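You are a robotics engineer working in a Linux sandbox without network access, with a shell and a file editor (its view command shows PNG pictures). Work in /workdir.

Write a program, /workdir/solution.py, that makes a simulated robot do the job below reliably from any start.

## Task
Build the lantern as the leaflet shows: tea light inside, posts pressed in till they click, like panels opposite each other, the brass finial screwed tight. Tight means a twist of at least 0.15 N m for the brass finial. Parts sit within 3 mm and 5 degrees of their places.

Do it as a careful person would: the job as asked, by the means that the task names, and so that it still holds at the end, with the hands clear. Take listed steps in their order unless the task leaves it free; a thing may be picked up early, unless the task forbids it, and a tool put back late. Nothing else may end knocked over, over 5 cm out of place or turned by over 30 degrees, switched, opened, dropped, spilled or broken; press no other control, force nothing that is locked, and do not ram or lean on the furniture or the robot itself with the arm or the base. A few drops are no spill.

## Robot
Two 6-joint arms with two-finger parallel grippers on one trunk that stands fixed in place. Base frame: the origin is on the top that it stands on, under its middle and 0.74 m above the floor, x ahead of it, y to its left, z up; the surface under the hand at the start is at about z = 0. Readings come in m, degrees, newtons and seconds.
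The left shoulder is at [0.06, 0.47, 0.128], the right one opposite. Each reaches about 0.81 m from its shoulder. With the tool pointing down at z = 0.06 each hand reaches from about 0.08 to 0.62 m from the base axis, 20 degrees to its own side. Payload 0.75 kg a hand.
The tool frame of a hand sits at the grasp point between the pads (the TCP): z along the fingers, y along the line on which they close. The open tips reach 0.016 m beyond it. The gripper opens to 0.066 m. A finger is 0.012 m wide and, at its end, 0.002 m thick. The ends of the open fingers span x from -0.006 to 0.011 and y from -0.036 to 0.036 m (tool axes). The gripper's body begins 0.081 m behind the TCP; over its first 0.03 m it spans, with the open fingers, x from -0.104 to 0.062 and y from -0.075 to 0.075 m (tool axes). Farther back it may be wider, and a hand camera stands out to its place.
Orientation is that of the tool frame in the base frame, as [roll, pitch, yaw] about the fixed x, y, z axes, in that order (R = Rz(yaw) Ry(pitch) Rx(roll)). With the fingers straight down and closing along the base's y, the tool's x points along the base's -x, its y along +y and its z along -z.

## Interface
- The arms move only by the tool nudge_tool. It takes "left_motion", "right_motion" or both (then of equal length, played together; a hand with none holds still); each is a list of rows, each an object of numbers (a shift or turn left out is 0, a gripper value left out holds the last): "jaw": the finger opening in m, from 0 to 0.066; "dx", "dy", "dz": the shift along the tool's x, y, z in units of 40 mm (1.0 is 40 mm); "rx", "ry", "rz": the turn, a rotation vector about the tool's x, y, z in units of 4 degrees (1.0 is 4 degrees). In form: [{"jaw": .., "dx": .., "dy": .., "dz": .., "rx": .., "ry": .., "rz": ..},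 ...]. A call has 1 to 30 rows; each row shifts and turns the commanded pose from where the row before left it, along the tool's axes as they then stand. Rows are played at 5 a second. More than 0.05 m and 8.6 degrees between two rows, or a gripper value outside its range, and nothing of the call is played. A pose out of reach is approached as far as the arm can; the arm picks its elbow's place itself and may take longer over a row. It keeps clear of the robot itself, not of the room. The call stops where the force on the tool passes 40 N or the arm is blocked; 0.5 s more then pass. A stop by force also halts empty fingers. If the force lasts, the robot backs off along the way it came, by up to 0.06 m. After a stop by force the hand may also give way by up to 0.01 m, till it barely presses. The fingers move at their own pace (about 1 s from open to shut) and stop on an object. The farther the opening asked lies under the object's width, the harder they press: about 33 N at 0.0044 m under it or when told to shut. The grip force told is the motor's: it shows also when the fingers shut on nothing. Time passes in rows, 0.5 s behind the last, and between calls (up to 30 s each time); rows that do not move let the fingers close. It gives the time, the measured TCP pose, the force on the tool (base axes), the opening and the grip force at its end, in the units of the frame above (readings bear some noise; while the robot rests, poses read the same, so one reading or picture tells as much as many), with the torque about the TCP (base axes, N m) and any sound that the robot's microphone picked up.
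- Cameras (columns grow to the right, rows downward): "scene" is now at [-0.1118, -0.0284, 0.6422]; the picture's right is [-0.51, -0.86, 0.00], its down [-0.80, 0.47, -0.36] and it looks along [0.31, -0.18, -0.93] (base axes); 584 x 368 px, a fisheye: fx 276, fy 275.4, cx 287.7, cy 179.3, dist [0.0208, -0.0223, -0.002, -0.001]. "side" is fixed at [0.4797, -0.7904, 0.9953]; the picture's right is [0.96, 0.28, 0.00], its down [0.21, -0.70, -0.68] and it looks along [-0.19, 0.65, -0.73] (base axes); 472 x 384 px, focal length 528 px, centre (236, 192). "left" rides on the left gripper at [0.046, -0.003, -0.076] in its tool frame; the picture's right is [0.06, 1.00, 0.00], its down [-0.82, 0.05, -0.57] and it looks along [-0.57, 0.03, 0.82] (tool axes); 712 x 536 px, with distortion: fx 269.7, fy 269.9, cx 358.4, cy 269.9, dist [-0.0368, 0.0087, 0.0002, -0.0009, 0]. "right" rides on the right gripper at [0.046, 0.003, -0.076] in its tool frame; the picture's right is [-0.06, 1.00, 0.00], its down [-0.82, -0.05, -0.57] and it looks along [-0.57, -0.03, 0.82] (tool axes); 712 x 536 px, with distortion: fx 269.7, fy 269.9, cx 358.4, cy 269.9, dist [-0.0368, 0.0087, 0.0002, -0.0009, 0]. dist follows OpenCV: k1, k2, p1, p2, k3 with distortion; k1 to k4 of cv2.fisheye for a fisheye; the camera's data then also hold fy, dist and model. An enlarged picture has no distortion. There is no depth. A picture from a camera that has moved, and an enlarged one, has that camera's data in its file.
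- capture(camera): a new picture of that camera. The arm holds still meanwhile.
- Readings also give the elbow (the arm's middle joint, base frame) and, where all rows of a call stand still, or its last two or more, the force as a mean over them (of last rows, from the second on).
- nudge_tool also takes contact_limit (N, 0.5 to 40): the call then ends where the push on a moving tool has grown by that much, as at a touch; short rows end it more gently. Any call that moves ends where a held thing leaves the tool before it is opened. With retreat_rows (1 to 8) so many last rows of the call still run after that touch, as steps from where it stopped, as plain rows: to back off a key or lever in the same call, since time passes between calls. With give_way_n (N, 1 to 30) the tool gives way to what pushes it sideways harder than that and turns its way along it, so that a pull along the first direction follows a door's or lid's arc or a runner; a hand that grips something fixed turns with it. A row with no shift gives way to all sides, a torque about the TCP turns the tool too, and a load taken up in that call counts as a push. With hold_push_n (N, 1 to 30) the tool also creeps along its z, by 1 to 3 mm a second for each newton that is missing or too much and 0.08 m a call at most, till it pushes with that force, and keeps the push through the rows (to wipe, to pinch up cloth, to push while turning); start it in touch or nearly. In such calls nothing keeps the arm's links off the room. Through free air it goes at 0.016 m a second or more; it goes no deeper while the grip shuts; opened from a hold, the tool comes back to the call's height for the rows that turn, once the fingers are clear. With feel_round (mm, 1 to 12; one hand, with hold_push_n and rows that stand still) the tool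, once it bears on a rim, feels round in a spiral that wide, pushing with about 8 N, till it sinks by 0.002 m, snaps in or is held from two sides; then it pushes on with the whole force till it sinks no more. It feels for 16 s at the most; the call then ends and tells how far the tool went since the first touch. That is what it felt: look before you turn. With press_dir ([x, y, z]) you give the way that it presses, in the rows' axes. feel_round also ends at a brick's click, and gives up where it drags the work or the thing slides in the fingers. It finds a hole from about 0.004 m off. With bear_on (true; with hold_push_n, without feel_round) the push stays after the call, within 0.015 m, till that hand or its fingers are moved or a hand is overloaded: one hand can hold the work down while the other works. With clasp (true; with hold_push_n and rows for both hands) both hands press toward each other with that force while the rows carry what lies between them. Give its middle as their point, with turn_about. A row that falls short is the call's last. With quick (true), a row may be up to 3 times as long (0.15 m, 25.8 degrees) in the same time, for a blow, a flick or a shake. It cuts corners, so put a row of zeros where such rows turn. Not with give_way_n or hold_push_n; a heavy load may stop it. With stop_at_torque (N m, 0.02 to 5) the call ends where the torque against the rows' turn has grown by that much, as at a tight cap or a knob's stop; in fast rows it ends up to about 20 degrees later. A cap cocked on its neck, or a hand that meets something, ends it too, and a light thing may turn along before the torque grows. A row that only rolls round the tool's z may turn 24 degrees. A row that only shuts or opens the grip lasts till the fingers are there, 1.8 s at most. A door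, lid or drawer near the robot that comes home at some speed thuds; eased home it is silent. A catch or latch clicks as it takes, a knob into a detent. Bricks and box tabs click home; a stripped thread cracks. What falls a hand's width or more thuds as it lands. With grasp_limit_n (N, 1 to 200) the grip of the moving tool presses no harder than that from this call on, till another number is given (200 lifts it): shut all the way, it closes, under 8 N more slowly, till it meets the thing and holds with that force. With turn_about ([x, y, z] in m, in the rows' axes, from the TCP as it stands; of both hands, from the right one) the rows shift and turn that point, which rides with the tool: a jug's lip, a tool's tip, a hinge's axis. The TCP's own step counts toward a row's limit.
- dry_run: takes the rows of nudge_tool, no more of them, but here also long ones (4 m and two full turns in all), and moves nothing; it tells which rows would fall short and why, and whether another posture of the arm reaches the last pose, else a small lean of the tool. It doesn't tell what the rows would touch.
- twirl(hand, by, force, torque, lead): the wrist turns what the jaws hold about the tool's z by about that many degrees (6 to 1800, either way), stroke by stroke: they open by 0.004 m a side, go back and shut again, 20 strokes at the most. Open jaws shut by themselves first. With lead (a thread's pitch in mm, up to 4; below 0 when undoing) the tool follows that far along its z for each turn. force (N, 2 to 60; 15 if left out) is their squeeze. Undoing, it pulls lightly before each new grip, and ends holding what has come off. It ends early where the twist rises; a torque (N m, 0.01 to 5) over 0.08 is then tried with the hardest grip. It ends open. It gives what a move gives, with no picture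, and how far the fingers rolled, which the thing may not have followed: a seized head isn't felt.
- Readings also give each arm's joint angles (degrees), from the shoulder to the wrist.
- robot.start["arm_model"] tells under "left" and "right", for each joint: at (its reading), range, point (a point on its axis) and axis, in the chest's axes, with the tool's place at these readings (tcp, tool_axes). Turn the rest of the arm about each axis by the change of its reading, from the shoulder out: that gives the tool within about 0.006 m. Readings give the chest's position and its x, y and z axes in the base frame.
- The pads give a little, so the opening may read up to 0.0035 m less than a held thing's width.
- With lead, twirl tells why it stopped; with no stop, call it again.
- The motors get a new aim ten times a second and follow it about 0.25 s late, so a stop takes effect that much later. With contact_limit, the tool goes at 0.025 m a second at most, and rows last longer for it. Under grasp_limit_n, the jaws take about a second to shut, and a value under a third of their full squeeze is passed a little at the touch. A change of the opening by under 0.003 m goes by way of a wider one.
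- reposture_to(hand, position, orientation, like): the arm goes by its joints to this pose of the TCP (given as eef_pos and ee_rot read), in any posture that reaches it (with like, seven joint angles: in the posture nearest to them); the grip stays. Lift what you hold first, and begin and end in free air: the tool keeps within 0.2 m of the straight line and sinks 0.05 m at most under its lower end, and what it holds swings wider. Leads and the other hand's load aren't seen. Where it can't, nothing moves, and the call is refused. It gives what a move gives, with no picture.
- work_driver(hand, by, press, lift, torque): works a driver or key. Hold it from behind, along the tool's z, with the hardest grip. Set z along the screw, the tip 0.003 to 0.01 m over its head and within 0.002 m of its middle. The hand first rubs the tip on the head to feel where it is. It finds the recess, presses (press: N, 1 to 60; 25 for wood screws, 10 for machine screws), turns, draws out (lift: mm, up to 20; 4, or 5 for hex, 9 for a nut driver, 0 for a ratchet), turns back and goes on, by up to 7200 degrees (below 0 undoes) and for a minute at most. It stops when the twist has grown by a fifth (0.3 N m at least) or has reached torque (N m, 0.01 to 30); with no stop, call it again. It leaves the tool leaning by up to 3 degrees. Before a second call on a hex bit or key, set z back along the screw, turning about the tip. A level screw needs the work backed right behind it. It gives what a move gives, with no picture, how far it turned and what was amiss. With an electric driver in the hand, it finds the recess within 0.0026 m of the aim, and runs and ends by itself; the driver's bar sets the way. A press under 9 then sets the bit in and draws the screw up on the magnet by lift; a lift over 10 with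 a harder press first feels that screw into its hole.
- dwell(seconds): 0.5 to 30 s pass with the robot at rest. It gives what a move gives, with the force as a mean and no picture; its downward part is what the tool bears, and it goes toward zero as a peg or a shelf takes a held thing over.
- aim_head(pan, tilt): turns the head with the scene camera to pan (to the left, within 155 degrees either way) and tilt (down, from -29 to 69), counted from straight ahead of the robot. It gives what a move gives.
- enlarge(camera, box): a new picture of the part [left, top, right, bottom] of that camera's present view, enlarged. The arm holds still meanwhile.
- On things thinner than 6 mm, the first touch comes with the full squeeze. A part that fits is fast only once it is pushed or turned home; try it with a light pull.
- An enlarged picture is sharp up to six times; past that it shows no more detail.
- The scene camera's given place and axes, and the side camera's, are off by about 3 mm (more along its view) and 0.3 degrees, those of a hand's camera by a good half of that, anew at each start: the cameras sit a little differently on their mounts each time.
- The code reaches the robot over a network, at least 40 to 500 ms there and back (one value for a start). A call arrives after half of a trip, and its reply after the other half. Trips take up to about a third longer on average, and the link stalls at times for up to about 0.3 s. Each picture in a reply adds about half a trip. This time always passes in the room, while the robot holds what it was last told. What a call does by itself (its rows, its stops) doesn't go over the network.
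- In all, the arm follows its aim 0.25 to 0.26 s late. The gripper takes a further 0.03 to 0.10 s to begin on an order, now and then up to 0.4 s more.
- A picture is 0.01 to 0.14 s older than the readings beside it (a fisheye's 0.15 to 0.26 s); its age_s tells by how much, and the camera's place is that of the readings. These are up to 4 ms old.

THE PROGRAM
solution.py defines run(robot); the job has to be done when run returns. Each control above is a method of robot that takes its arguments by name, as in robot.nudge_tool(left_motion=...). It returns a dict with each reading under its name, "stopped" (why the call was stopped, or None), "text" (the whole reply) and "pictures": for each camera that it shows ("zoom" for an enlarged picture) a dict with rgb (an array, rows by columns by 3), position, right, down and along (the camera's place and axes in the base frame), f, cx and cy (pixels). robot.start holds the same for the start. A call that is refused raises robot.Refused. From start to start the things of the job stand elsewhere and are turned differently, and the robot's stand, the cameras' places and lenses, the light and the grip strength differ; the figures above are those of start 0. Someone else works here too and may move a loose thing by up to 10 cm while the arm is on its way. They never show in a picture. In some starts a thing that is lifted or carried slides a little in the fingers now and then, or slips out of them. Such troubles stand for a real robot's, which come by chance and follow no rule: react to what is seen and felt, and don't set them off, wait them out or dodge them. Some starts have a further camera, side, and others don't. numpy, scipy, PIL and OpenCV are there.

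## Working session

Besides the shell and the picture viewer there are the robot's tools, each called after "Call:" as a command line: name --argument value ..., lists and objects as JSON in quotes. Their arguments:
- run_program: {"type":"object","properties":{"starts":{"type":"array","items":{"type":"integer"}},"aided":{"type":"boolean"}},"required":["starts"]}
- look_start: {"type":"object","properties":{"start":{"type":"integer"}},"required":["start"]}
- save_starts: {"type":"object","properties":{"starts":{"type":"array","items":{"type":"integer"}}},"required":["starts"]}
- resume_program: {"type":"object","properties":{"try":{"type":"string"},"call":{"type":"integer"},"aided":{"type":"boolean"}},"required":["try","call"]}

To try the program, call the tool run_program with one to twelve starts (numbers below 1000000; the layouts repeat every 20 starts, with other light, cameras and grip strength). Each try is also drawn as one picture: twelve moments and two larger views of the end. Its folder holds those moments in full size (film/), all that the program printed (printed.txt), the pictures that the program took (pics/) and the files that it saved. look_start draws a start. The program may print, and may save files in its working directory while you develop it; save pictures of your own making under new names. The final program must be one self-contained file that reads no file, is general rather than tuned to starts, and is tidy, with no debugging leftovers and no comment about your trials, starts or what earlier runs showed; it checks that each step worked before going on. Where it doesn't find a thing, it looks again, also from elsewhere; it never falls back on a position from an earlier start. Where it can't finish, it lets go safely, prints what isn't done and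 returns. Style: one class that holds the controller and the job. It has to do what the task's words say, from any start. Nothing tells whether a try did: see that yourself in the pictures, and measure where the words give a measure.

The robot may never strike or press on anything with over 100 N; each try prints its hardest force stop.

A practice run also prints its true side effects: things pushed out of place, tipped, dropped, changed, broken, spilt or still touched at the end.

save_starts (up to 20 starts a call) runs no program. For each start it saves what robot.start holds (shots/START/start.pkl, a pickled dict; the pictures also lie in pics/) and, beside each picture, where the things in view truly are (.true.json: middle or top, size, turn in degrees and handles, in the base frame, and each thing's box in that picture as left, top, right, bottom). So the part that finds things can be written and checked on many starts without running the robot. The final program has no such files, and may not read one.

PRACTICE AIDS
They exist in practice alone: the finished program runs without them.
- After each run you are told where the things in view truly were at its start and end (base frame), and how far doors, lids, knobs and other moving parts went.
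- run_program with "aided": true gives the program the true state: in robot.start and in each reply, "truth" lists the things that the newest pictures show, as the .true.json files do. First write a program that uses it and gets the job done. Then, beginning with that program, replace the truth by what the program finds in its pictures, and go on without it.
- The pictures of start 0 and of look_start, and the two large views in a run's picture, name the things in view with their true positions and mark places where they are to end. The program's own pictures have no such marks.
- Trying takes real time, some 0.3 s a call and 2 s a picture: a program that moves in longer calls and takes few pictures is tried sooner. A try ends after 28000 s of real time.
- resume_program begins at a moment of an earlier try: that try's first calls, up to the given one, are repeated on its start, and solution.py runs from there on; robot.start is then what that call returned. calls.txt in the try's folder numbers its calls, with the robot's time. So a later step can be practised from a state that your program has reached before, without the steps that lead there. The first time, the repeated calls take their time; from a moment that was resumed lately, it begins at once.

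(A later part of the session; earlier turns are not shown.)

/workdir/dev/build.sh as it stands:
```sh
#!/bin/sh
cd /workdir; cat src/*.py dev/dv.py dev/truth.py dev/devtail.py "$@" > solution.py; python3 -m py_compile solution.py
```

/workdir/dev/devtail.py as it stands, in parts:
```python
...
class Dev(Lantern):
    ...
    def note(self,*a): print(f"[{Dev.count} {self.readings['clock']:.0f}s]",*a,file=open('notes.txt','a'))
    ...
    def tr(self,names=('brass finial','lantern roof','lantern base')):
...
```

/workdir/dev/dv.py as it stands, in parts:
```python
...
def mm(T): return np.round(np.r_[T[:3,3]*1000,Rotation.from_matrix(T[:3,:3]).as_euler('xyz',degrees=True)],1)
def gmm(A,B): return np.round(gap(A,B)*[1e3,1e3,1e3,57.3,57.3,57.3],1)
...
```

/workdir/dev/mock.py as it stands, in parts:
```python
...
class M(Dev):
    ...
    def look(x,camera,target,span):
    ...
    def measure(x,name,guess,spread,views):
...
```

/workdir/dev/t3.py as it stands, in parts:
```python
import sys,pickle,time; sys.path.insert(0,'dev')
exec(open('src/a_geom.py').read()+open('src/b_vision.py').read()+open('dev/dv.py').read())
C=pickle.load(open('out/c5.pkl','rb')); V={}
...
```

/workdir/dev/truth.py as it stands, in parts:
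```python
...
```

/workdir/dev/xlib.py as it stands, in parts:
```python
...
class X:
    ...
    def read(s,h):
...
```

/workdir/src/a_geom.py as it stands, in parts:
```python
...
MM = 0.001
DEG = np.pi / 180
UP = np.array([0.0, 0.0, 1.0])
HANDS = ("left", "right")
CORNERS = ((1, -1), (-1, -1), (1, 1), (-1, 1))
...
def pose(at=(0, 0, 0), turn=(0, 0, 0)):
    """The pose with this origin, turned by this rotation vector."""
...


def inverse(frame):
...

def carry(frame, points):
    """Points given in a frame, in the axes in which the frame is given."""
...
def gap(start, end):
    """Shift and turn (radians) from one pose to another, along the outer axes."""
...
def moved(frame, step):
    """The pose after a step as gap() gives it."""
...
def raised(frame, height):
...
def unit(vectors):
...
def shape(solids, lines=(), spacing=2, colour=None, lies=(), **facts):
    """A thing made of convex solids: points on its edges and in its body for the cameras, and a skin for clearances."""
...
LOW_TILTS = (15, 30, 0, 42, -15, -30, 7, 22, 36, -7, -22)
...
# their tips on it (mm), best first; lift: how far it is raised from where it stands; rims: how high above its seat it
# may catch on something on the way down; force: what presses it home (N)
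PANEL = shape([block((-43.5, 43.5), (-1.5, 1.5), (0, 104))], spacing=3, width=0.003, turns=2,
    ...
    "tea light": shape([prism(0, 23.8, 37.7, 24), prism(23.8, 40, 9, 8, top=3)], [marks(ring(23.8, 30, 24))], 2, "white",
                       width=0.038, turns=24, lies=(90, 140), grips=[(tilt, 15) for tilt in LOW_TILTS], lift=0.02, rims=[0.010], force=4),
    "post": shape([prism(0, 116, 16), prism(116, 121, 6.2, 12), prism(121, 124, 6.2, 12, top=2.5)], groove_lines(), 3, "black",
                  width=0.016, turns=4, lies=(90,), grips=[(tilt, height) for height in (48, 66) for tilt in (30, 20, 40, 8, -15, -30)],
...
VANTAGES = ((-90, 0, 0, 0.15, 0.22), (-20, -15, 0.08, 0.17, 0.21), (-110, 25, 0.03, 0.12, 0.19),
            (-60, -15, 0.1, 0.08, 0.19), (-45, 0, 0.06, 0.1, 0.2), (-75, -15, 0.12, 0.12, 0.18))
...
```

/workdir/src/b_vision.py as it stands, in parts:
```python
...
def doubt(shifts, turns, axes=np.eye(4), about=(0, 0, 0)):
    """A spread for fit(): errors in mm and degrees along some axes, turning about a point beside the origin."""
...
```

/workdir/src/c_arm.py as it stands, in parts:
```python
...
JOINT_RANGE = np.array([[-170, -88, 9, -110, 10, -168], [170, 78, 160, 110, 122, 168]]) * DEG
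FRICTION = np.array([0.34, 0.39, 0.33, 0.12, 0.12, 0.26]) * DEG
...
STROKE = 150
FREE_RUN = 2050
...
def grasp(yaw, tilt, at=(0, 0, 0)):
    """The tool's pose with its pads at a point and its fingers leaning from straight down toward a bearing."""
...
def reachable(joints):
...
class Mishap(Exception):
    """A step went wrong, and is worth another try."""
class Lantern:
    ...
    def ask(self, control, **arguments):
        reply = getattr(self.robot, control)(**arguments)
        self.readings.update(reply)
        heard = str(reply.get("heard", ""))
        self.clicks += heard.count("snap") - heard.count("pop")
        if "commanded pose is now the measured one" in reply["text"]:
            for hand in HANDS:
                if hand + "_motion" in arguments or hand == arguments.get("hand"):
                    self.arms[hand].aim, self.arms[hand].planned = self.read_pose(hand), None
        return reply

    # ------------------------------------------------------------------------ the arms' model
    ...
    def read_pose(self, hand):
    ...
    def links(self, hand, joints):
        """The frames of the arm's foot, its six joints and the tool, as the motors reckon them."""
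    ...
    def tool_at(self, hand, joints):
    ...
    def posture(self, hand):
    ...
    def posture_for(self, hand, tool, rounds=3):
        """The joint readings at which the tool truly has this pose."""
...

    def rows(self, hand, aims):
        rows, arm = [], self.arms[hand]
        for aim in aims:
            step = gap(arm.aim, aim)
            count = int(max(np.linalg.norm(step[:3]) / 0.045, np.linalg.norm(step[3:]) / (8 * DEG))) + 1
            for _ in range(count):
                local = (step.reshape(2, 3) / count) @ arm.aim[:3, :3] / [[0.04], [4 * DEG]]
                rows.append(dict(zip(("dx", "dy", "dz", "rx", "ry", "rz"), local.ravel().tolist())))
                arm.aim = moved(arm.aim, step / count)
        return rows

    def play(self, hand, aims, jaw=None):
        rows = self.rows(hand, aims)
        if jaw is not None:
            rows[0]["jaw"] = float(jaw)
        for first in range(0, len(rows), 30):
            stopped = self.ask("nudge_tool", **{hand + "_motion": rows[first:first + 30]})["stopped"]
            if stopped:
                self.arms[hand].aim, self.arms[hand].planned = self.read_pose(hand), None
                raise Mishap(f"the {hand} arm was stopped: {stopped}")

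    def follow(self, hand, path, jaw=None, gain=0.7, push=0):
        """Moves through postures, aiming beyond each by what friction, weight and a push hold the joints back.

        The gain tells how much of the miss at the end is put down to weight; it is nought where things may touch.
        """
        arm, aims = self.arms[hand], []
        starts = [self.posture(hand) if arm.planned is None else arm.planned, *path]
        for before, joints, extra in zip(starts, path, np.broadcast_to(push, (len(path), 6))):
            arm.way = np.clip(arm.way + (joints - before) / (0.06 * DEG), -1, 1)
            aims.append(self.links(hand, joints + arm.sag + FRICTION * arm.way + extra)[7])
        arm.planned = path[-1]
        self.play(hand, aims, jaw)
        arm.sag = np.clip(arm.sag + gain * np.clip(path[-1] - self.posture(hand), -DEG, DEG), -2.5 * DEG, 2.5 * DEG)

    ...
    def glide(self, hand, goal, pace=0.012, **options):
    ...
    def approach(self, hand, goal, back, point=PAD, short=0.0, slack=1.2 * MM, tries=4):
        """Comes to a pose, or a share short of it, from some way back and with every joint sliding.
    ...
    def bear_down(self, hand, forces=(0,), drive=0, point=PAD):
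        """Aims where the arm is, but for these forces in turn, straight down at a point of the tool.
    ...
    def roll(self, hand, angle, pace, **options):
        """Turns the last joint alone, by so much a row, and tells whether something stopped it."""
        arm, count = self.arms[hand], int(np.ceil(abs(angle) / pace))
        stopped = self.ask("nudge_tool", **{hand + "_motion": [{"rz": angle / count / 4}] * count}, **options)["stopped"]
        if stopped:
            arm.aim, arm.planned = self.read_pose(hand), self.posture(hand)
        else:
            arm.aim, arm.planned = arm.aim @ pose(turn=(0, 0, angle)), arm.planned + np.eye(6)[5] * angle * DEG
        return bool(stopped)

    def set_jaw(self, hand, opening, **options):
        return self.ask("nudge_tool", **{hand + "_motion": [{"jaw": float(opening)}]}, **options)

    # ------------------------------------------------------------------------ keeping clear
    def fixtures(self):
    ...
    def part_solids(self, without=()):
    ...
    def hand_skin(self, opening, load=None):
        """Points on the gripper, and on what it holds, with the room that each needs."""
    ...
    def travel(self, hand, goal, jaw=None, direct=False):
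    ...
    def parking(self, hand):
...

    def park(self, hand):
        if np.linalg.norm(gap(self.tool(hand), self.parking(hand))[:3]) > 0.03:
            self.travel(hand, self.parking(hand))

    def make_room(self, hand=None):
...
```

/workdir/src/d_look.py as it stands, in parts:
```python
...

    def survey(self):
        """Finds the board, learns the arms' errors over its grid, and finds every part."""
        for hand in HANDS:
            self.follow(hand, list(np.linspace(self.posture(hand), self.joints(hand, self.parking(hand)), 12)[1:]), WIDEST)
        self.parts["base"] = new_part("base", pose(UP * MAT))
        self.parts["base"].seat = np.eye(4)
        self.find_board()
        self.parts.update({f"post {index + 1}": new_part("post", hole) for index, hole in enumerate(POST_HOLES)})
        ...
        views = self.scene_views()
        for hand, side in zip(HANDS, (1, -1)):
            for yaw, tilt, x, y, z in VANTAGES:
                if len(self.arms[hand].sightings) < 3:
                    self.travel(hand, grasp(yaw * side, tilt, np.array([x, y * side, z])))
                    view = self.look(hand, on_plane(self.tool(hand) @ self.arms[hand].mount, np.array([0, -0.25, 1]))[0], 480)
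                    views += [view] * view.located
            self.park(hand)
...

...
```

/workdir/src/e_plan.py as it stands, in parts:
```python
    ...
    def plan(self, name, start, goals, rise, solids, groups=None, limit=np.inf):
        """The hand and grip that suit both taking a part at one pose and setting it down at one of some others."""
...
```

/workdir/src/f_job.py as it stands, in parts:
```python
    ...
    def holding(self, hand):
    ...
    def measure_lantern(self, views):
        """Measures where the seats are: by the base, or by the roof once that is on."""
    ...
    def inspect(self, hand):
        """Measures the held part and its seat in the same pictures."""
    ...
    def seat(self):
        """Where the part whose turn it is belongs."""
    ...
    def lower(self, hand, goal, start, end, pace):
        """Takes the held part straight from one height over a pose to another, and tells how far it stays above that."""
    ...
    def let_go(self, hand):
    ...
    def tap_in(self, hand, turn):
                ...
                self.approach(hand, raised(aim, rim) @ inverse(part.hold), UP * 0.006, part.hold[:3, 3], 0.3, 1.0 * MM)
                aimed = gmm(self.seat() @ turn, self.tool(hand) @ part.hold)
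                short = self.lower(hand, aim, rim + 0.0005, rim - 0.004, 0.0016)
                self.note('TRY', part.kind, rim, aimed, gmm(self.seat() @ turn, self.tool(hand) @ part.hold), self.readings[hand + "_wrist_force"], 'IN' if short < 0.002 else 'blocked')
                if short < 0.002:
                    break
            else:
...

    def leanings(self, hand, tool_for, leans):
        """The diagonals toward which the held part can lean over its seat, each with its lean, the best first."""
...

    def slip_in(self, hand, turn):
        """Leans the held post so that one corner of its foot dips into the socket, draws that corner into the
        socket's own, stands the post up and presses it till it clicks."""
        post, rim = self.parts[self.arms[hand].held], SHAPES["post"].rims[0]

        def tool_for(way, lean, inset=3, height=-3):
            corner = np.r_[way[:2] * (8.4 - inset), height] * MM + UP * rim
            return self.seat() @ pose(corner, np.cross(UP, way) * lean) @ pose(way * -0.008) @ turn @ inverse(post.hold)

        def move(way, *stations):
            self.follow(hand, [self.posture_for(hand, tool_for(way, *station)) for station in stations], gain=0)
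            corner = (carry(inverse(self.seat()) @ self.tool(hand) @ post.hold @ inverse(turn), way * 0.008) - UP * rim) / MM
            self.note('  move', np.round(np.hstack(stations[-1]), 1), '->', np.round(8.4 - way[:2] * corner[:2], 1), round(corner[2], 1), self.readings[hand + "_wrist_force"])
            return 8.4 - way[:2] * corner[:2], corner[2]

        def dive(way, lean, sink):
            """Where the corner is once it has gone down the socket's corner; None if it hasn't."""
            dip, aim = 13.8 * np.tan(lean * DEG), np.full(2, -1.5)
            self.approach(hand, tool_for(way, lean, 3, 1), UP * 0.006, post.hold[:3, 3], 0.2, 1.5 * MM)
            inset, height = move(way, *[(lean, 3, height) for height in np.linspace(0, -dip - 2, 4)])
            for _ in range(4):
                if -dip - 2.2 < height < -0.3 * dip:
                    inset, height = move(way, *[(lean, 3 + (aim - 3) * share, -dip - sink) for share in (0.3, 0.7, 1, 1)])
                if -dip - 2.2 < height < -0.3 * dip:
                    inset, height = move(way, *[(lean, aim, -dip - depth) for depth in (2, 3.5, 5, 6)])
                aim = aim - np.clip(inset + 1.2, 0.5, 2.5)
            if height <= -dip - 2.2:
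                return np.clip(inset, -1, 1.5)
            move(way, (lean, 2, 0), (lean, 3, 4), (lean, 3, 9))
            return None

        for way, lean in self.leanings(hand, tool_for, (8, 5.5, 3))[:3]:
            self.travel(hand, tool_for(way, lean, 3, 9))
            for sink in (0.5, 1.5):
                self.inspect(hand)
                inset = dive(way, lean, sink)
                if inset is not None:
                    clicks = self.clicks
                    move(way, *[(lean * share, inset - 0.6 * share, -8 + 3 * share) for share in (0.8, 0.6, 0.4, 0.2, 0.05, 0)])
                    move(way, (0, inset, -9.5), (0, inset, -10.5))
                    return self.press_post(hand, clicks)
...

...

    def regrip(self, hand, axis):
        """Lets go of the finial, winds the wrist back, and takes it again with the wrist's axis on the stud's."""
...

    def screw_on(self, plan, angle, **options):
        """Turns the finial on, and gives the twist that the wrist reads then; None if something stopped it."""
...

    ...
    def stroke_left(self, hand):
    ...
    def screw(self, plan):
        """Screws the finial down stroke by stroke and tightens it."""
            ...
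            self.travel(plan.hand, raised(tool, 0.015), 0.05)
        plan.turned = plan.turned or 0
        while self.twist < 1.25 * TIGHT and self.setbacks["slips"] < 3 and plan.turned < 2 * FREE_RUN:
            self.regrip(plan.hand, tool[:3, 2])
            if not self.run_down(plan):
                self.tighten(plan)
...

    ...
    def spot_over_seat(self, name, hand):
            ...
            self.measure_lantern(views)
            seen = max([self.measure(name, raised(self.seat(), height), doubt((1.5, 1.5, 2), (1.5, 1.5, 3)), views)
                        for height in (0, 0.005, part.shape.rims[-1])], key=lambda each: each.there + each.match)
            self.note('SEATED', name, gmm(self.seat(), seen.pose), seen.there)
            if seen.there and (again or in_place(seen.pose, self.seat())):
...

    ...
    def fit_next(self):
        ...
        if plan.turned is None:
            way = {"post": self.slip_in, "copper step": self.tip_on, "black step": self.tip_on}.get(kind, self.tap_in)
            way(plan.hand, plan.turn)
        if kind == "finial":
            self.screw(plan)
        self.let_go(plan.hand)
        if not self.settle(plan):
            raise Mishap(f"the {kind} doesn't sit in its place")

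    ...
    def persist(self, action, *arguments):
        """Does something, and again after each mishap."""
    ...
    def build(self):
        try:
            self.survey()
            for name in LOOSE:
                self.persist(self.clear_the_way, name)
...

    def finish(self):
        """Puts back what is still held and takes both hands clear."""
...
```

```bash
cd /workdir; cp -r src dev/src_bak_0430; python3 - <<'E'
import re
def sub(path,old,new,count=1):
    s=open(path).read(); assert s.count(old)>=1,(path,old[:60]); 
    assert count!=1 or s.count(old)==1,(path,old[:60],s.count(old))
    open(path,'w').write(s.replace(old,new))
A,C,D,F='src/a_geom.py','src/c_arm.py','src/d_look.py','src/f_job.py'
# shapes: drop unused force, add the foot of parts that are slipped in
s=open(A).read(); s=re.sub(r', force=\d+\)',')',s); open(A,'w').write(s)
sub(A,"""# may catch on something on the way down; force: what presses it home (N)""","""# may catch on something on the way down; foot: how far a corner of its foot and of its socket lie from the middle along
# each axis, and how far from that corner the leaning foot rests on the rim (mm); leans: to be tried, about each axis""")
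sub(A,"""grips=[(tilt, 15) for tilt in LOW_TILTS], lift=0.02, rims=[0.010]),""","""grips=[(tilt, 15) for tilt in LOW_TILTS], lift=0.02, rims=[0.010],
                       foot=(13.3, 14.2, 36), leans=(5, 3.5)),""")
sub(A,"""                  lift=0.032, rims=[0.010]),""","""                  lift=0.032, rims=[0.010], foot=(8, 8.4, 13.8), leans=(8, 5.5, 3)),""")
# keep the aim and the robot's command together
sub(C,'''        self.clicks += heard.count("snap") - heard.count("pop")
        if "commanded pose is now the measured one" in reply["text"]:
            for hand in HANDS:
                if hand + "_motion" in arguments or hand == arguments.get("hand"):
                    self.arms[hand].aim, self.arms[hand].planned = self.read_pose(hand), None
        return reply
''','''        self.clicks = int(np.clip(self.clicks + heard.count("snap") - heard.count("pop"), 0, len(CORNERS)))
        return reply
''')
sub(C,'''        for first in range(0, len(rows), 30):
            stopped = self.ask("nudge_tool", **{hand + "_motion": rows[first:first + 30]})["stopped"]
            if stopped:
                self.arms[hand].aim, self.arms[hand].planned = self.read_pose(hand), None
                raise Mishap(f"the {hand} arm was stopped: {stopped}")
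''','''        for first in range(0, len(rows), 30):
            stopped = self.nudge(hand, rows[first:first + 30])
            if stopped:
                raise Mishap(f"the {hand} arm was stopped: {stopped}")
''')
sub(C,'''    def rows(self, hand, aims):''','''    def nudge(self, hand, rows, **options):
        """Plays rows and tells what cut them short, if anything did; the next rows then begin where the arm is."""
        arm, reply = self.arms[hand], self.ask("nudge_tool", **{hand + "_motion": rows}, **options)
        if reply["stopped"]:
            arm.aim, arm.planned = self.read_pose(hand), self.posture(hand)
        elif "out of reach" in reply["text"]:
            arm.planned = self.posture(hand)
            arm.aim = self.links(hand, arm.planned + arm.sag + FRICTION * arm.way)[7]
            return "out of reach"
        return reply["stopped"]

    def rows(self, hand, aims):''')
sub(C,'''        starts = [self.posture(hand) if arm.planned is None else arm.planned, *path]
        for before, joints, extra in zip(starts, path, np.broadcast_to(push, (len(path), 6))):
            arm.way = np.clip(arm.way + (joints - before) / (0.06 * DEG), -1, 1)
            aims.append(self.links(hand, joints + arm.sag + FRICTION * arm.way + extra)[7])
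''','''        starts = [self.posture(hand) if arm.planned is None else arm.planned, *path]
        for before, joints, extra in zip(starts, path, np.broadcast_to(push, (len(path), 6))):
            arm.way = np.clip(arm.way + (joints - before) / (0.06 * DEG), -1, 1)
            aims.append(self.links(hand, np.clip(joints + arm.sag + FRICTION * arm.way + extra, *JOINT_RANGE))[7])
''')
sub(C,'''        stopped = self.ask("nudge_tool", **{hand + "_motion": [{"rz": angle / count / 4}] * count}, **options)["stopped"]
        if stopped:
            arm.aim, arm.planned = self.read_pose(hand), self.posture(hand)
        else:
            arm.aim, arm.planned = arm.aim @ pose(turn=(0, 0, angle)), arm.planned + np.eye(6)[5] * angle * DEG
        return bool(stopped)

    def set_jaw(self, hand, opening, **options):
        return self.ask("nudge_tool", **{hand + "_motion": [{"jaw": float(opening)}]}, **options)
''','''        arm.aim, arm.planned = arm.aim @ pose(turn=(0, 0, angle)), arm.planned + np.eye(6)[5] * angle * DEG
        return bool(self.nudge(hand, [{"rz": angle / count / 4}] * count, **options))

    def set_jaw(self, hand, opening):
        self.nudge(hand, [{"jaw": float(opening)}])
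''')
sub(D,'''                if len(self.arms[hand].sightings) < 3:
                    self.travel(hand, grasp(yaw * side, tilt, np.array([x, y * side, z])))
''','''                tool = grasp(yaw * side, tilt, np.array([x, y * side, z]))
                if len(self.arms[hand].sightings) < 3 and reachable(self.posture_for(hand, tool)):
                    self.travel(hand, tool)
''')
E
grep -n "set_jaw(" src/*.py | grep -v "def " | cut -c1-110
python3 - <<'E'
import pickle,glob,collections,re
c=collections.Counter()
for f in glob.glob('/workdir/runs/*/log.pkl'):
    try: L=pickle.load(open(f,'rb'))
    except Exception: continue
    for e in L:
        t=e['r']['text']
        if 'commanded pose is now' in t and not e['r']['stopped']: c[('nostop',e['name'],re.sub(r'[\d.]+','#',[l for l in t.split('\n') if 'commanded pose' in l][0])[:140])]+=1
        if e['r']['stopped'] and 'commanded pose is now' not in t: c[('stop-nocmd',e['name'],e['r']['stopped'][:80])]+=1
        if 'out of reach' in t: c[('reach',re.sub(r'[\d.]+','#',[l for l in t.split('\n') if 'out of reach' in l][0])[:200])]+=1
        if 'joint' in t:
            for h in('left','right'):
                j=e['r'].get(h+'_joint angles')
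                if j:
                    for i,v in enumerate(j):
                        c[('max',i)]=max(c.get(('max',i),-999),v); c[('min',i)]=min(c.get(('min',i),999),v)
for k,v in c.items(): print(k,v)
s=pickle.load(open('/workdir/shots/0/start.pkl','rb')); print(s['arm_model']['left']['range'])
E
```

```text
src/f_job.py:20:        self.set_jaw(hand, 0)
src/f_job.py:105:        self.set_jaw(hand, self.opening_for(name))
src/f_job.py:313:        self.set_jaw(hand, 0.05)
src/f_job.py:324:        self.set_jaw(hand, 0)
('max', 0) 107.3
('min', 0) 0.6
('max', 1) 58.2
('min', 1) -38.5
('max', 2) 0.0
('min', 2) 0.0
('max', 3) 151.6
('min', 3) 11.7
('max', 4) 74.0
('min', 4) -65.0
('max', 5) 125.8
('min', 5) 15.1
('max', 6) 175.1
('min', 6) -175.5
('stop-nocmd', 'twirl', 'the arm has no room for the strokes') 2
('stop-nocmd', 'twirl', 'the jaws are shut, and hold nothing') 5
('reach', 'right hand out of reach, approached as far as the arm can: row # (row #: joint # at its end (# is at the shoulder); short by # m and # degrees)') 1
('reach', "right hand out of reach, approached as far as the arm can: row # (row #: the arm can't take that pose from this posture; short by # m and # degrees)") 1
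('stop-nocmd', 'twirl', 'the grip shut on nothing') 2
('stop-nocmd', 'twirl', 'it has come off its thread and is still held') 2
('reach', 'left hand out of reach, approached as far as the arm can: row # (row #: joint # at its end (# is at the shoulder); short by # m and # degrees)') 1
('reach', "left hand out of reach, approached as far as the arm can: row # (row #: the arm can't take that pose from this posture; short by # m and # degrees)") 2
[[-175.0, 175.0], [-104.0, 70.0], [0.0, 0.0], [2.0, 178.0], [-175.0, 175.0], [-105.0, 126.0], [-175.0, 175.0]]
```

```bash
cd /workdir; python3 - <<'E'
import re
def sub(path,old,new):
    s=open(path).read(); assert s.count(old)==1,(path,old[:60],s.count(old))
    open(path,'w').write(s.replace(old,new))
def between(path,a,b,new):
    s=open(path).read(); i=s.index(a); j=s.index(b,i); open(path,'w').write(s[:i]+new+s[j:])
F='src/f_job.py'
sub(F,'''                aimed = gmm(self.seat() @ turn, self.tool(hand) @ part.hold)
                short = self.lower(hand, aim, rim + 0.0005, rim - 0.004, 0.0016)
''','''                aimed = gmm(self.seat() @ turn, self.tool(hand) @ part.hold)
                if np.linalg.norm((self.tool(hand) @ part.hold - aim)[:2, 3]) > 0.003:
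                    continue
                short = self.lower(hand, aim, rim + 0.0005, rim - 0.004, 0.0016)
''')
between(F,'    def slip_in(','    def regrip(','''    def slip_in(self, hand, turn):
        """Leans the held part so that one corner of its foot dips into the socket, draws that corner into the
        socket's own and stands the part up.  A post is then pressed till it clicks."""
        part = self.parts[self.arms[hand].held]
        (rim,), (foot, socket, span) = part.shape.rims, part.shape.foot

        def tool_for(way, lean, inset=3, height=-3):
            corner = np.r_[way[:2] * (socket - inset), height] * MM + UP * rim
            return self.seat() @ pose(corner, np.cross(UP, way) * lean) @ pose(way * -foot * MM) @ turn @ inverse(part.hold)

        def move(way, *stations):
            self.follow(hand, [self.posture_for(hand, tool_for(way, *station)) for station in stations], gain=0)
            corner = (carry(inverse(self.seat()) @ self.tool(hand) @ part.hold @ inverse(turn), way * foot * MM) - UP * rim) / MM
            self.note('  move', np.round(np.hstack(stations[-1]), 1), '->', np.round(socket - way[:2] * corner[:2], 1), round(corner[2], 1), self.readings[hand + "_wrist_force"])
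            return socket - way[:2] * corner[:2], corner[2]

        def dive(way, lean, sink):
            """Where the corner is once it has gone down the socket's corner; None if it hasn't."""
            dip, aim = span * np.tan(lean * DEG), np.full(2, -1.5)
            self.approach(hand, tool_for(way, lean, 3, 1), UP * 0.006, part.hold[:3, 3], 0.2, 1.5 * MM)
            inset, height = move(way, *[(lean, 3, height) for height in np.linspace(0, -dip - 2, 4)])
            for _ in range(4):
                if -dip - 2.2 < height < -0.3 * dip:
                    inset, height = move(way, *[(lean, 3 + (aim - 3) * share, -dip - sink) for share in (0.3, 0.7, 1, 1)])
                if -dip - 2.2 < height < -0.3 * dip:
                    inset, height = move(way, *[(lean, aim, -dip - depth) for depth in (2, 3.5, 5, 6)])
                aim = aim - np.clip(inset + 1.2, 0.5, 2.5)
            if height <= -dip - 2.2:
                return np.clip(inset, -1, 1.5)
            move(way, (lean, 2, 0), (lean, 3, 4), (lean, 3, 9))
            return None

        for way, lean in self.leanings(hand, tool_for, part.shape.leans)[:3]:
            self.travel(hand, tool_for(way, lean, 3, 9))
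            for sink in (0.5, 1.5):
                self.inspect(hand)
                inset = dive(way, lean, sink)
                if inset is not None:
                    clicks = self.clicks
                    move(way, *[(lean * share, inset - 0.6 * share, -8 + 3 * share) for share in (0.8, 0.6, 0.4, 0.2, 0.05, 0)])
                    move(way, (0, inset, -9.5), (0, inset, -10.5))
                    if part.kind == "post":
                        self.press_post(hand, clicks)
                    return
        raise Mishap(f"the {part.kind} doesn't go into its socket")

    def press_post(self, hand, clicks):
        for force in (4, 7, 10, 14, 18, 24):
            if self.clicks > clicks or self.height(hand, self.seat()) < -0.005:
                break
            self.bear_down(hand, (force - 1.5, force), 1, self.parts[self.arms[hand].held].hold[:3, 3])
            self.note('pressed', force, round(self.height(hand, self.seat()) / MM, 1), self.readings[hand + "_wrist_force"])

    def press_corner(self, corner, depth):
        """Presses briefly on the roof over a post with the shut fingers, aiming so far below its plate.

        The shoulder alone makes the stroke, so that the fingers don't push sideways.
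        """
        roof, skin, solids = self.parts["roof"], self.hand_skin(0), self.fixtures() + self.part_solids()
        options = [(self.strain(hand, roof.pose @ grip, 0.01, 0.02, skin, solids) + tilt / 10 + 0.5 * self.parked(hand), hand, grip)
                   for hand in HANDS for tilt in (0, 10, 25) for yaw in range(0, 360, 90)
                   for grip in [grasp(yaw, tilt, np.r_[np.multiply(corner, 45), 18.1 + 0.1 * tilt] * MM)]]
        strain, hand, grip = min(options, key=lambda option: option[0])
        self.note('PRESS', corner, hand, mm(roof.pose @ grip), round(strain, 1), self.clicks)
        if strain == np.inf:
            return
        self.make_room(hand)
        self.travel(hand, raised(roof.pose @ grip, 0.014))
        self.measure_lantern([self.look(hand, roof.pose[:3, 3], 560)])
        arm, tool = self.arms[hand], raised(roof.pose @ grip, 0.0036)
        self.approach(hand, tool, UP * 0.006, slack=2 * MM)
        lever = np.linalg.norm((tool[:3, 3] - carry(self.stand, arm.shoulder))[:2])
        sinks = [*np.linspace(0.002, 0.005 + depth, int(depth / 0.0025) + 3), 0.005 + depth, 0.002, -0.006, -0.012]
        self.follow(hand, [arm.planned + np.eye(6)[1] * sink / lever for sink in sinks], gain=0)
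        self.note(' tapped', depth, self.clicks)

    def click_posts(self):
        """Presses on each corner of the roof, till every post that the later steps loosened has clicked home again."""
        self.make_room()
        for hand in HANDS:
            self.set_jaw(hand, 0)
        for lap, depth in enumerate((0.007, 0.007, 0.010, 0.010, 0.014, 0.014)):
            for corner in CORNERS:
                if lap == 0 or self.clicks < len(CORNERS):
                    self.press_corner(corner, depth)

''')
between(F,'    def regrip(','    def screw_on(','''    def regrip(self, hand, axis, height):
        """Lets go of the finial, winds the wrist back, and takes it again with the wrist's axis on the stud's."""
        arm = self.arms[hand]
        for attempt in range(4):
            self.bear_down(hand)
            self.set_jaw(hand, 0.05)
            arm.held = None
            tool = moved(self.tool(hand), np.r_[0, 0, 0, np.cross(self.tool(hand)[:3, 2], axis)])
            tool[2, 3] = self.seat()[2, 3] + 0.030
            self.glide(hand, tool, 0.004)
            if self.stroke_left(hand) < 2 * STROKE - 10:
                self.roll(hand, -STROKE - arm.planned[5] / DEG, 23)
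            tool = self.tool_at(hand, arm.planned)
            self.measure_lantern([self.look(hand, self.seat()[:3, 3], 560)])
            tool[:3, 3] = carry(self.seat(), UP * (height + attempt * 0.7 * MM))
            self.approach(hand, tool, UP * 0.005, np.zeros(3), slack=1.0 * MM)
            self.bear_down(hand)
            self.note('ready', gmm(tool, self.tool(hand)))
            if self.tool(hand)[2, 3] > self.seat()[2, 3] + 0.019:
                self.set_jaw(hand, 0)
                arm.held = "finial"
                self.note('grip', gmm(tool, self.tool(hand)), self.readings[hand + "_width"])
                if self.holding(hand) and self.readings[hand + "_width"] < 0.025:
                    return
        raise Mishap("the finial is not where it was")

''')
sub(F,'''        plan.turned = plan.turned or 0
''','''        plan.turned, self.twist = plan.turned or 0, 0
''')
sub(F,'''            self.regrip(plan.hand, tool[:3, 2])
''','''            self.regrip(plan.hand, tool[:3, 2], np.interp(plan.turned, (0, FREE_RUN), (0.025, 0.022)))
''')
sub(F,'''        if kind == "finial":
            self.screw(plan)
        self.let_go(plan.hand)
''','''        if kind == "finial":
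            self.screw(plan)
        if self.arms[plan.hand].held:
            self.let_go(plan.hand)
''')
sub(F,'''            way = {"post": self.slip_in, "copper step": self.tip_on, "black step": self.tip_on}.get(kind, self.tap_in)
''','''            way = self.slip_in if kind in ("tea light", "post") else self.tip_on if "step" in kind else self.tap_in
''')
sub(F,'''            seen = max([self.measure(name, raised(self.seat(), height), doubt((1.5, 1.5, 2), (1.5, 1.5, 3)), views)
                        for height in (0, 0.005, part.shape.rims[-1])], key=lambda each: each.there + each.match)
''','''            fits = [self.measure(name, raised(self.seat(), height), doubt((1.5, 1.5, 2), (1.5, 1.5, 3)), views)
                    for height in (0, 0.005, part.shape.rims[-1])]
            seen = max(fits, key=lambda each: each.there + each.match + 0.08 * (each is fits[0]))
''')
sub(F,'''            self.survey()
''','''            self.persist(self.survey)
''')
C='src/c_arm.py'
sub(C,'''    def park(self, hand):
        if np.linalg.norm(gap(self.tool(hand), self.parking(hand))[:3]) > 0.03:
''','''    def parked(self, hand):
        return np.linalg.norm(gap(self.tool(hand), self.parking(hand))[:3]) < 0.03

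    def park(self, hand):
        if not self.parked(hand):
''')
E
grep -n "press_roof\|bear_down\|click" dev/mock.py; grep -n "def " dev/mock.py | cut -c1-140
```

```text
55:    def press_roof(x,*a): Dev.press_roof(x,*a); x.clicks+=1
56:    def bear_down(x,h,forces=(0,),drive=0,point=PAD): Dev.bear_down(x,h,[0]*len(forces),drive,point)
14:    def __init__(s): s.r={k:v for k,v in d.items() if k!='pictures'}; s.T={}; s.held={}; s.spin=0
15:    def reply(s,stopped=None,**k): s.r['clock']+=1; return dict(s.r,stopped=stopped,text='',pictures={},**k)
16:    def nudge_tool(s,**kw):
41:    def capture(s,**kw): return s.reply()
43:    def find_board(x): x.stand=pose(-B)
44:    def look(x,camera,target,span):
47:    def measure(x,name,guess,spread,views):
52:    def search(x,name,views): return SimpleNamespace(pose=TRUE[name].copy(),match=0.4,points=300,share=0.9,there=True)
53:    def sort_panels(x,views): x.parts['panel 2'].kind=x.parts['panel 4'].kind='sunburst panel'
54:    def check(x,tag): pass
55:    def press_roof(x,*a): Dev.press_roof(x,*a); x.clicks+=1
56:    def bear_down(x,h,forces=(0,),drive=0,point=PAD): Dev.bear_down(x,h,[0]*len(forces),drive,point)
```

```bash
cd /workdir; export OMP_NUM_THREADS=1; sed -i 's/def press_roof(x,\*a): Dev.press_roof(x,\*a); x.clicks+=1/def press_corner(x,*a): Dev.press_corner(x,*a); x.clicks=min(4,x.clicks+1)/' dev/mock.py
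cat > dev/main.py <<'E'
def main(x):
    x.build(); x.note('END',x.clicks,len(x.steps),dict(x.setbacks),x.tr())
    if not x.steps:
        for depth in (0.007,0.011):
            for corner in CORNERS: x.press_corner(corner,depth)
        x.note('AFTER',x.clicks)
        if x.clicks<4: x.click_posts()
        x.finish(); x.note('END2',x.clicks)
E
sh dev/build.sh dev/main.py; (python3 dev/mock.py 2 > /tmp/m2.txt 2>&1 &  python3 dev/mock.py 7 > /tmp/m7.txt 2>&1; wait); tail -3 /tmp/m2.txt /tmp/m7.txt; for s in 2 7; do grep "MISHAP\|CRASH\|END\|AFTER\|Error" /tmp/mock/$s/notes.txt; done; awk '/PLAN tea/,/checkpoint/' /tmp/mock/2/notes.txt | grep "move" | head -8; cat dev/mock.py | sed -n 16,60p
```

```text
[9 9s] END 0 13 {} 
[376 376s] END 4 0 {'shifts': 1, 'slips': np.int64(0)} 
[403 403s] AFTER 4
[404 404s] END2 4
    def nudge_tool(s,**kw):
        stopped=None; heard=''
        for h in HANDS:
            T=s.T.get(h,X.read_pose(h)); rows=kw.get(h+'_motion',[]); assert len(rows)<=30
            for row in rows:
                v=np.array([row.get(k,0) for k in('dx','dy','dz','rx','ry','rz')]); assert np.linalg.norm(v[:3])*0.04<0.05 and (np.linalg.norm(v[3:])*4<8.6 or (abs(v[5])*4<24 and not v[:5].any()))
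                T=T@pose(v[:3]*0.04,v[3:]*4)
                if 'jaw' in row:
                    assert 0<=row['jaw']<=0.066; s.r[h+'_width']=row['jaw']
                    if h in s.held and row['jaw']>0:
                        n,_=s.held.pop(h); p=TRUE[n]
                        if n=='finial' and s.spin: TRUE[n]=X.seat()
                        elif 5<lean_of(p)<45: TRUE[n]=resting(SHAPES[n],p[:3,3],yaw_of(p),0)
                    if row['jaw']==0 and len(rows)==1:
                        n=min([n for n in TRUE if n in X.parts and X.parts[n].seat is None] or [None],key=lambda n:n and np.linalg.norm((TRUE[n]-X.stand@T)[:2,3]))
                        if n: s.r[h+'_width']=X.parts[n].shape.width; s.held[h]=(n,inverse(X.stand@T)@TRUE[n])
                if h in s.held:
                    n,H=s.held[h]; TRUE[n]=X.stand@T@H
                if h in s.held and s.held[h][0]=='finial' and list(row)==['rz']:
                    s.spin+=v[5]*4; s.r[h+'_wrist_torque']=[0,0,0.14+np.clip((s.spin-2200)*0.0095,0,0.25)+rng.normal()*0.025]
            if h in s.held and len(rows)>8 and not s.spin and rng.random()<FAULT and 'panel' not in s.held[h][0]:
                n,_=s.held.pop(h); s.r[h+'_width']=0; stopped='slipped'; f=X.parts[n].shape
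                TRUE[n]=resting(f,X.free_spots(n,X.fixtures()+X.part_solids([n]))[rng.integers(3)],rng.random()*360,f.lies[0] if f.lies else 0)
            s.T[h]=T; s.r[h+'_eef_pos']=T[:3,3].tolist(); s.r[h+'_ee_rot']=Rotation.from_matrix(T[:3,:3]).as_euler('xyz',degrees=True).tolist()
        return s.reply(stopped)
    def capture(s,**kw): return s.reply()
class M(Dev):
    def find_board(x): x.stand=pose(-B)
    def look(x,camera,target,span):
        if camera!='scene': x.arms[camera].sightings.append(0)
        return SimpleNamespace(camera=camera,located=True)
    def measure(x,name,guess,spread,views):
        c=x.parts[name].shape.middle; ok=np.linalg.norm(carry(guess,c)-carry(TRUE[name],c))<0.012
        g=guess.copy()
        if ok and name!='base': g[:3,3]=TRUE[name][:3,3]
        return SimpleNamespace(pose=g,match=0.4*ok,points=300,share=0.9*ok,there=ok)
    def search(x,name,views): return SimpleNamespace(pose=TRUE[name].copy(),match=0.4,points=300,share=0.9,there=True)
    def sort_panels(x,views): x.parts['panel 2'].kind=x.parts['panel 4'].kind='sunburst panel'
    def check(x,tag): pass
    def press_corner(x,*a): Dev.press_corner(x,*a); x.clicks=min(4,x.clicks+1)
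    def bear_down(x,h,forces=(0,),drive=0,point=PAD): Dev.bear_down(x,h,[0]*len(forces),drive,point)
X=M(Rob()); main(X); print(s,'calls',Dev.count,'left',len(X.steps),'real',round(time.time()-Dev.t0),dict(X.setbacks))tail: option used in invalid context -- 3
```

```bash
cd /workdir; cat /tmp/m2.txt; sed -n 1,13p dev/mock.py | cut -c1-220; python3 - <<'E'
import pickle
exec(''.join(open(f'/workdir/src/{n}.py').read() for n in('a_geom','b_vision','c_arm')))
x=Lantern(SimpleNamespace(start=pickle.load(open('/workdir/shots/0/start.pkl','rb'))))
for B in [(.265,-.045),(.215,.005),(.315,.105),(.315,.005),(.215,.055),(.165,-.045),(.265,.055),(.365,.105),(.315,-.095),(.165,.105)]:
    x.stand=pose((-B[0],-B[1],0))
    print(B,[[ (int(reachable(j)),int(j[2]/DEG),int(j[4]/DEG)) for yaw,tilt,a,b,z in VANTAGES for j in [x.posture_for(h,grasp(yaw*s,tilt,np.array([a,b*s,z])))]] for h,s in zip(HANDS,(1,-1))])
E
```

```text
Stopped: the right hand's camera doesn't make out the mat. Not done: tea light, post, post, post, post, tree panel, tree panel, sunburst panel, sunburst panel, roof, copper step, black step, finial.
2 calls 9 left 13 real 1 {}
"""Kinematic smoke test: python3 dev/mock.py START [fault] (uses solution.py with perfect senses)"""
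import sys,os,pickle,json,glob
exec(open('/workdir/solution.py').read())
s=int(sys.argv[1]); FAULT=float(sys.argv[2]) if len(sys.argv)>2 else 0; d=pickle.load(open(f'/workdir/shots/{s}/start.pkl','rb'))
TH=[t for f in glob.glob(f'/workdir/shots/{s}/pics/*.true.json') for t in json.load(open(f))['things']]
B,TRUE=true_parts(TH)
if lean_of(TRUE['finial'])>45: TRUE['finial']=resting(SHAPES['finial'],carry(TRUE['finial'],UP*0.018)+[0.0099,0,0],{7:184,16:171}[s],116)
for i,n in enumerate(('tree panel 1','sunburst panel 1','tree panel 2','sunburst panel 2')): TRUE[f'panel {i+1}']=TRUE.pop(n)
os.makedirs(f'/tmp/mock/{s}',exist_ok=True); os.chdir(f'/tmp/mock/{s}'); open('notes.txt','w')
FRICTION*=0; rng=np.random.default_rng(int(sys.argv[3]) if len(sys.argv)>3 else 0)
class Rob:
    start=d
    class Refused(Exception): pass
(0.265, -0.045) [[(1, 63, 93), (1, 39, 113), (1, 74, 72), (0, 0, 129), (1, 40, 98), (0, 0, 127)], [(1, 82, 89), (1, 62, 105), (1, 90, 72), (1, 34, 114), (1, 66, 89), (1, 47, 106)]]
(0.215, 0.005) [[(1, 80, 89), (1, 65, 104), (1, 91, 68), (1, 33, 114), (1, 65, 90), (1, 48, 106)], [(1, 78, 90), (1, 62, 104), (1, 89, 68), (1, 28, 117), (1, 63, 91), (1, 44, 108)]]
(0.315, 0.105) [[(1, 84, 89), (1, 59, 107), (1, 88, 78), (1, 38, 111), (1, 69, 89), (1, 48, 104)], [(1, 33, 104), (0, 0, 129), (1, 50, 79), (0, 0, 126), (0, 0, 116), (0, 0, 125)]]
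(0.315, 0.005) [[(1, 66, 92), (1, 37, 114), (1, 74, 75), (0, 0, 129), (1, 45, 97), (0, 0, 127)], [(1, 64, 93), (1, 34, 115), (1, 73, 75), (0, 0, 128), (1, 42, 98), (0, 0, 127)]]
(0.215, 0.055) [[(1, 89, 89), (1, 74, 102), (1, 99, 70), (1, 52, 107), (1, 76, 87), (1, 62, 101)], [(1, 66, 92), (1, 49, 108), (1, 80, 68), (0, 0, 129), (1, 47, 96), (1, 18, 120)]]
(0.165, -0.045) [[(1, 73, 91), (1, 62, 103), (1, 88, 64), (1, 19, 121), (1, 58, 92), (1, 40, 110)], [(1, 91, 88), (1, 81, 99), (1, 103, 66), (1, 59, 105), (1, 80, 86), (1, 68, 99)]]
(0.265, 0.055) [[(1, 83, 89), (1, 64, 105), (1, 91, 73), (1, 38, 112), (1, 69, 89), (1, 50, 105)], [(1, 60, 94), (1, 35, 114), (1, 72, 72), (0, 0, 128), (1, 36, 100), (0, 0, 127)]]
(0.365, 0.105) [[(1, 75, 90), (1, 43, 113), (1, 77, 81), (0, 0, 128), (1, 57, 92), (1, 27, 112)], [(0, 8, 115), (0, 0, 128), (1, 34, 87), (0, 0, 125), (0, 0, 115), (0, 0, 123)]]
(0.315, -0.095) [[(1, 37, 102), (0, 0, 129), (1, 52, 78), (0, 0, 126), (0, 0, 116), (0, 0, 125)], [(1, 82, 89), (1, 58, 107), (1, 87, 77), (1, 35, 113), (1, 67, 89), (1, 46, 105)]]
(0.165, 0.105) [[(1, 101, 90), (1, 90, 99), (1, 111, 71), (1, 74, 100), (1, 92, 85), (1, 81, 95)], [(1, 57, 95), (1, 43, 109), (1, 75, 66), (0, 0, 128), (1, 35, 101), (0, 0, 128)]]
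```

```bash
cd /workdir; export OMP_NUM_THREADS=1; python3 - <<'E'
def sub(path,old,new):
    s=open(path).read(); assert s.count(old)==1,(path,old[:60],s.count(old))
    open(path,'w').write(s.replace(old,new))
D='src/d_look.py'
sub(D,'''                tool = grasp(yaw * side, tilt, np.array([x, y * side, z]))
                if len(self.arms[hand].sightings) < 3 and reachable(self.posture_for(hand, tool)):
                    self.travel(hand, tool)
''','''                if len(self.arms[hand].sightings) < 3:
                    self.travel(hand, self.within_reach(hand, grasp(yaw * side, tilt, np.array([x, y * side, z]))))
''')
sub(D,'''    def survey(self):''','''    def within_reach(self, hand, tool):
        """The pose, drawn toward the shoulder till the elbow is well bent."""
        inward = unit((carry(self.stand, self.arms[hand].shoulder) - tool[:3, 3]) * [1, 1, 0])
        while self.posture_for(hand, tool)[2] < 30 * DEG:
            tool = pose(inward * 0.005) @ tool
        return tool

    def survey(self):''')
E
sh dev/build.sh dev/main.py; (python3 dev/mock.py 2 > /tmp/m2.txt 2>&1 &  python3 dev/mock.py 18 > /tmp/m18.txt 2>&1; wait); cat /tmp/m2.txt /tmp/m18.txt; for s in 2 18; do grep "MISHAP\|CRASH\|END\|AFTER\|Error" /tmp/mock/$s/notes.txt; done; awk '/PLAN tea/,/checkpoint/' /tmp/mock/2/notes.txt | grep "move" | head -8
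```

```text
2 calls 392 left 0 real 63 {'slips': np.int64(0)}
18 calls 396 left 0 real 71 {'slips': np.int64(1)}
[367 367s] END 4 0 {'slips': np.int64(0)} 
[391 391s] AFTER 4
[392 392s] END2 4
[371 371s] END 4 0 {'slips': np.int64(1)} 
[395 395s] AFTER 4
[396 396s] END2 4
[30 30s]   move [ 5.   3.  -5.1] -> [3. 3.] -5.1 [-1.0, 0.4, 1.0]
[31 31s]   move [ 5.  -1.5 -1.5 -3.6] -> [-1.5 -1.5] -3.6 [-1.0, 0.4, 1.0]
[32 32s]   move [ 5.  -1.5 -1.5 -9.1] -> [-1.5 -1.5] -9.1 [-1.0, 0.4, 1.0]
[33 33s]   move [ 0. -1. -1. -8.] -> [-1. -1.] -8.0 [-1.0, 0.4, 1.0]
[34 34s]   move [  0.   -1.   -1.  -10.5] -> [-1. -1.] -10.5 [-1.0, 0.4, 1.0]
[47 47s]   move [ 8.   3.  -3.9] -> [3. 3.] -3.9 [-1.0, 0.4, 1.0]
[48 48s]   move [ 8.  -1.5 -1.5 -2.4] -> [-1.5 -1.5] -2.4 [-1.0, 0.4, 1.0]
[49 49s]   move [ 8.  -1.5 -1.5 -7.9] -> [-1.5 -1.5] -7.9 [-1.0, 0.4, 1.0]
```

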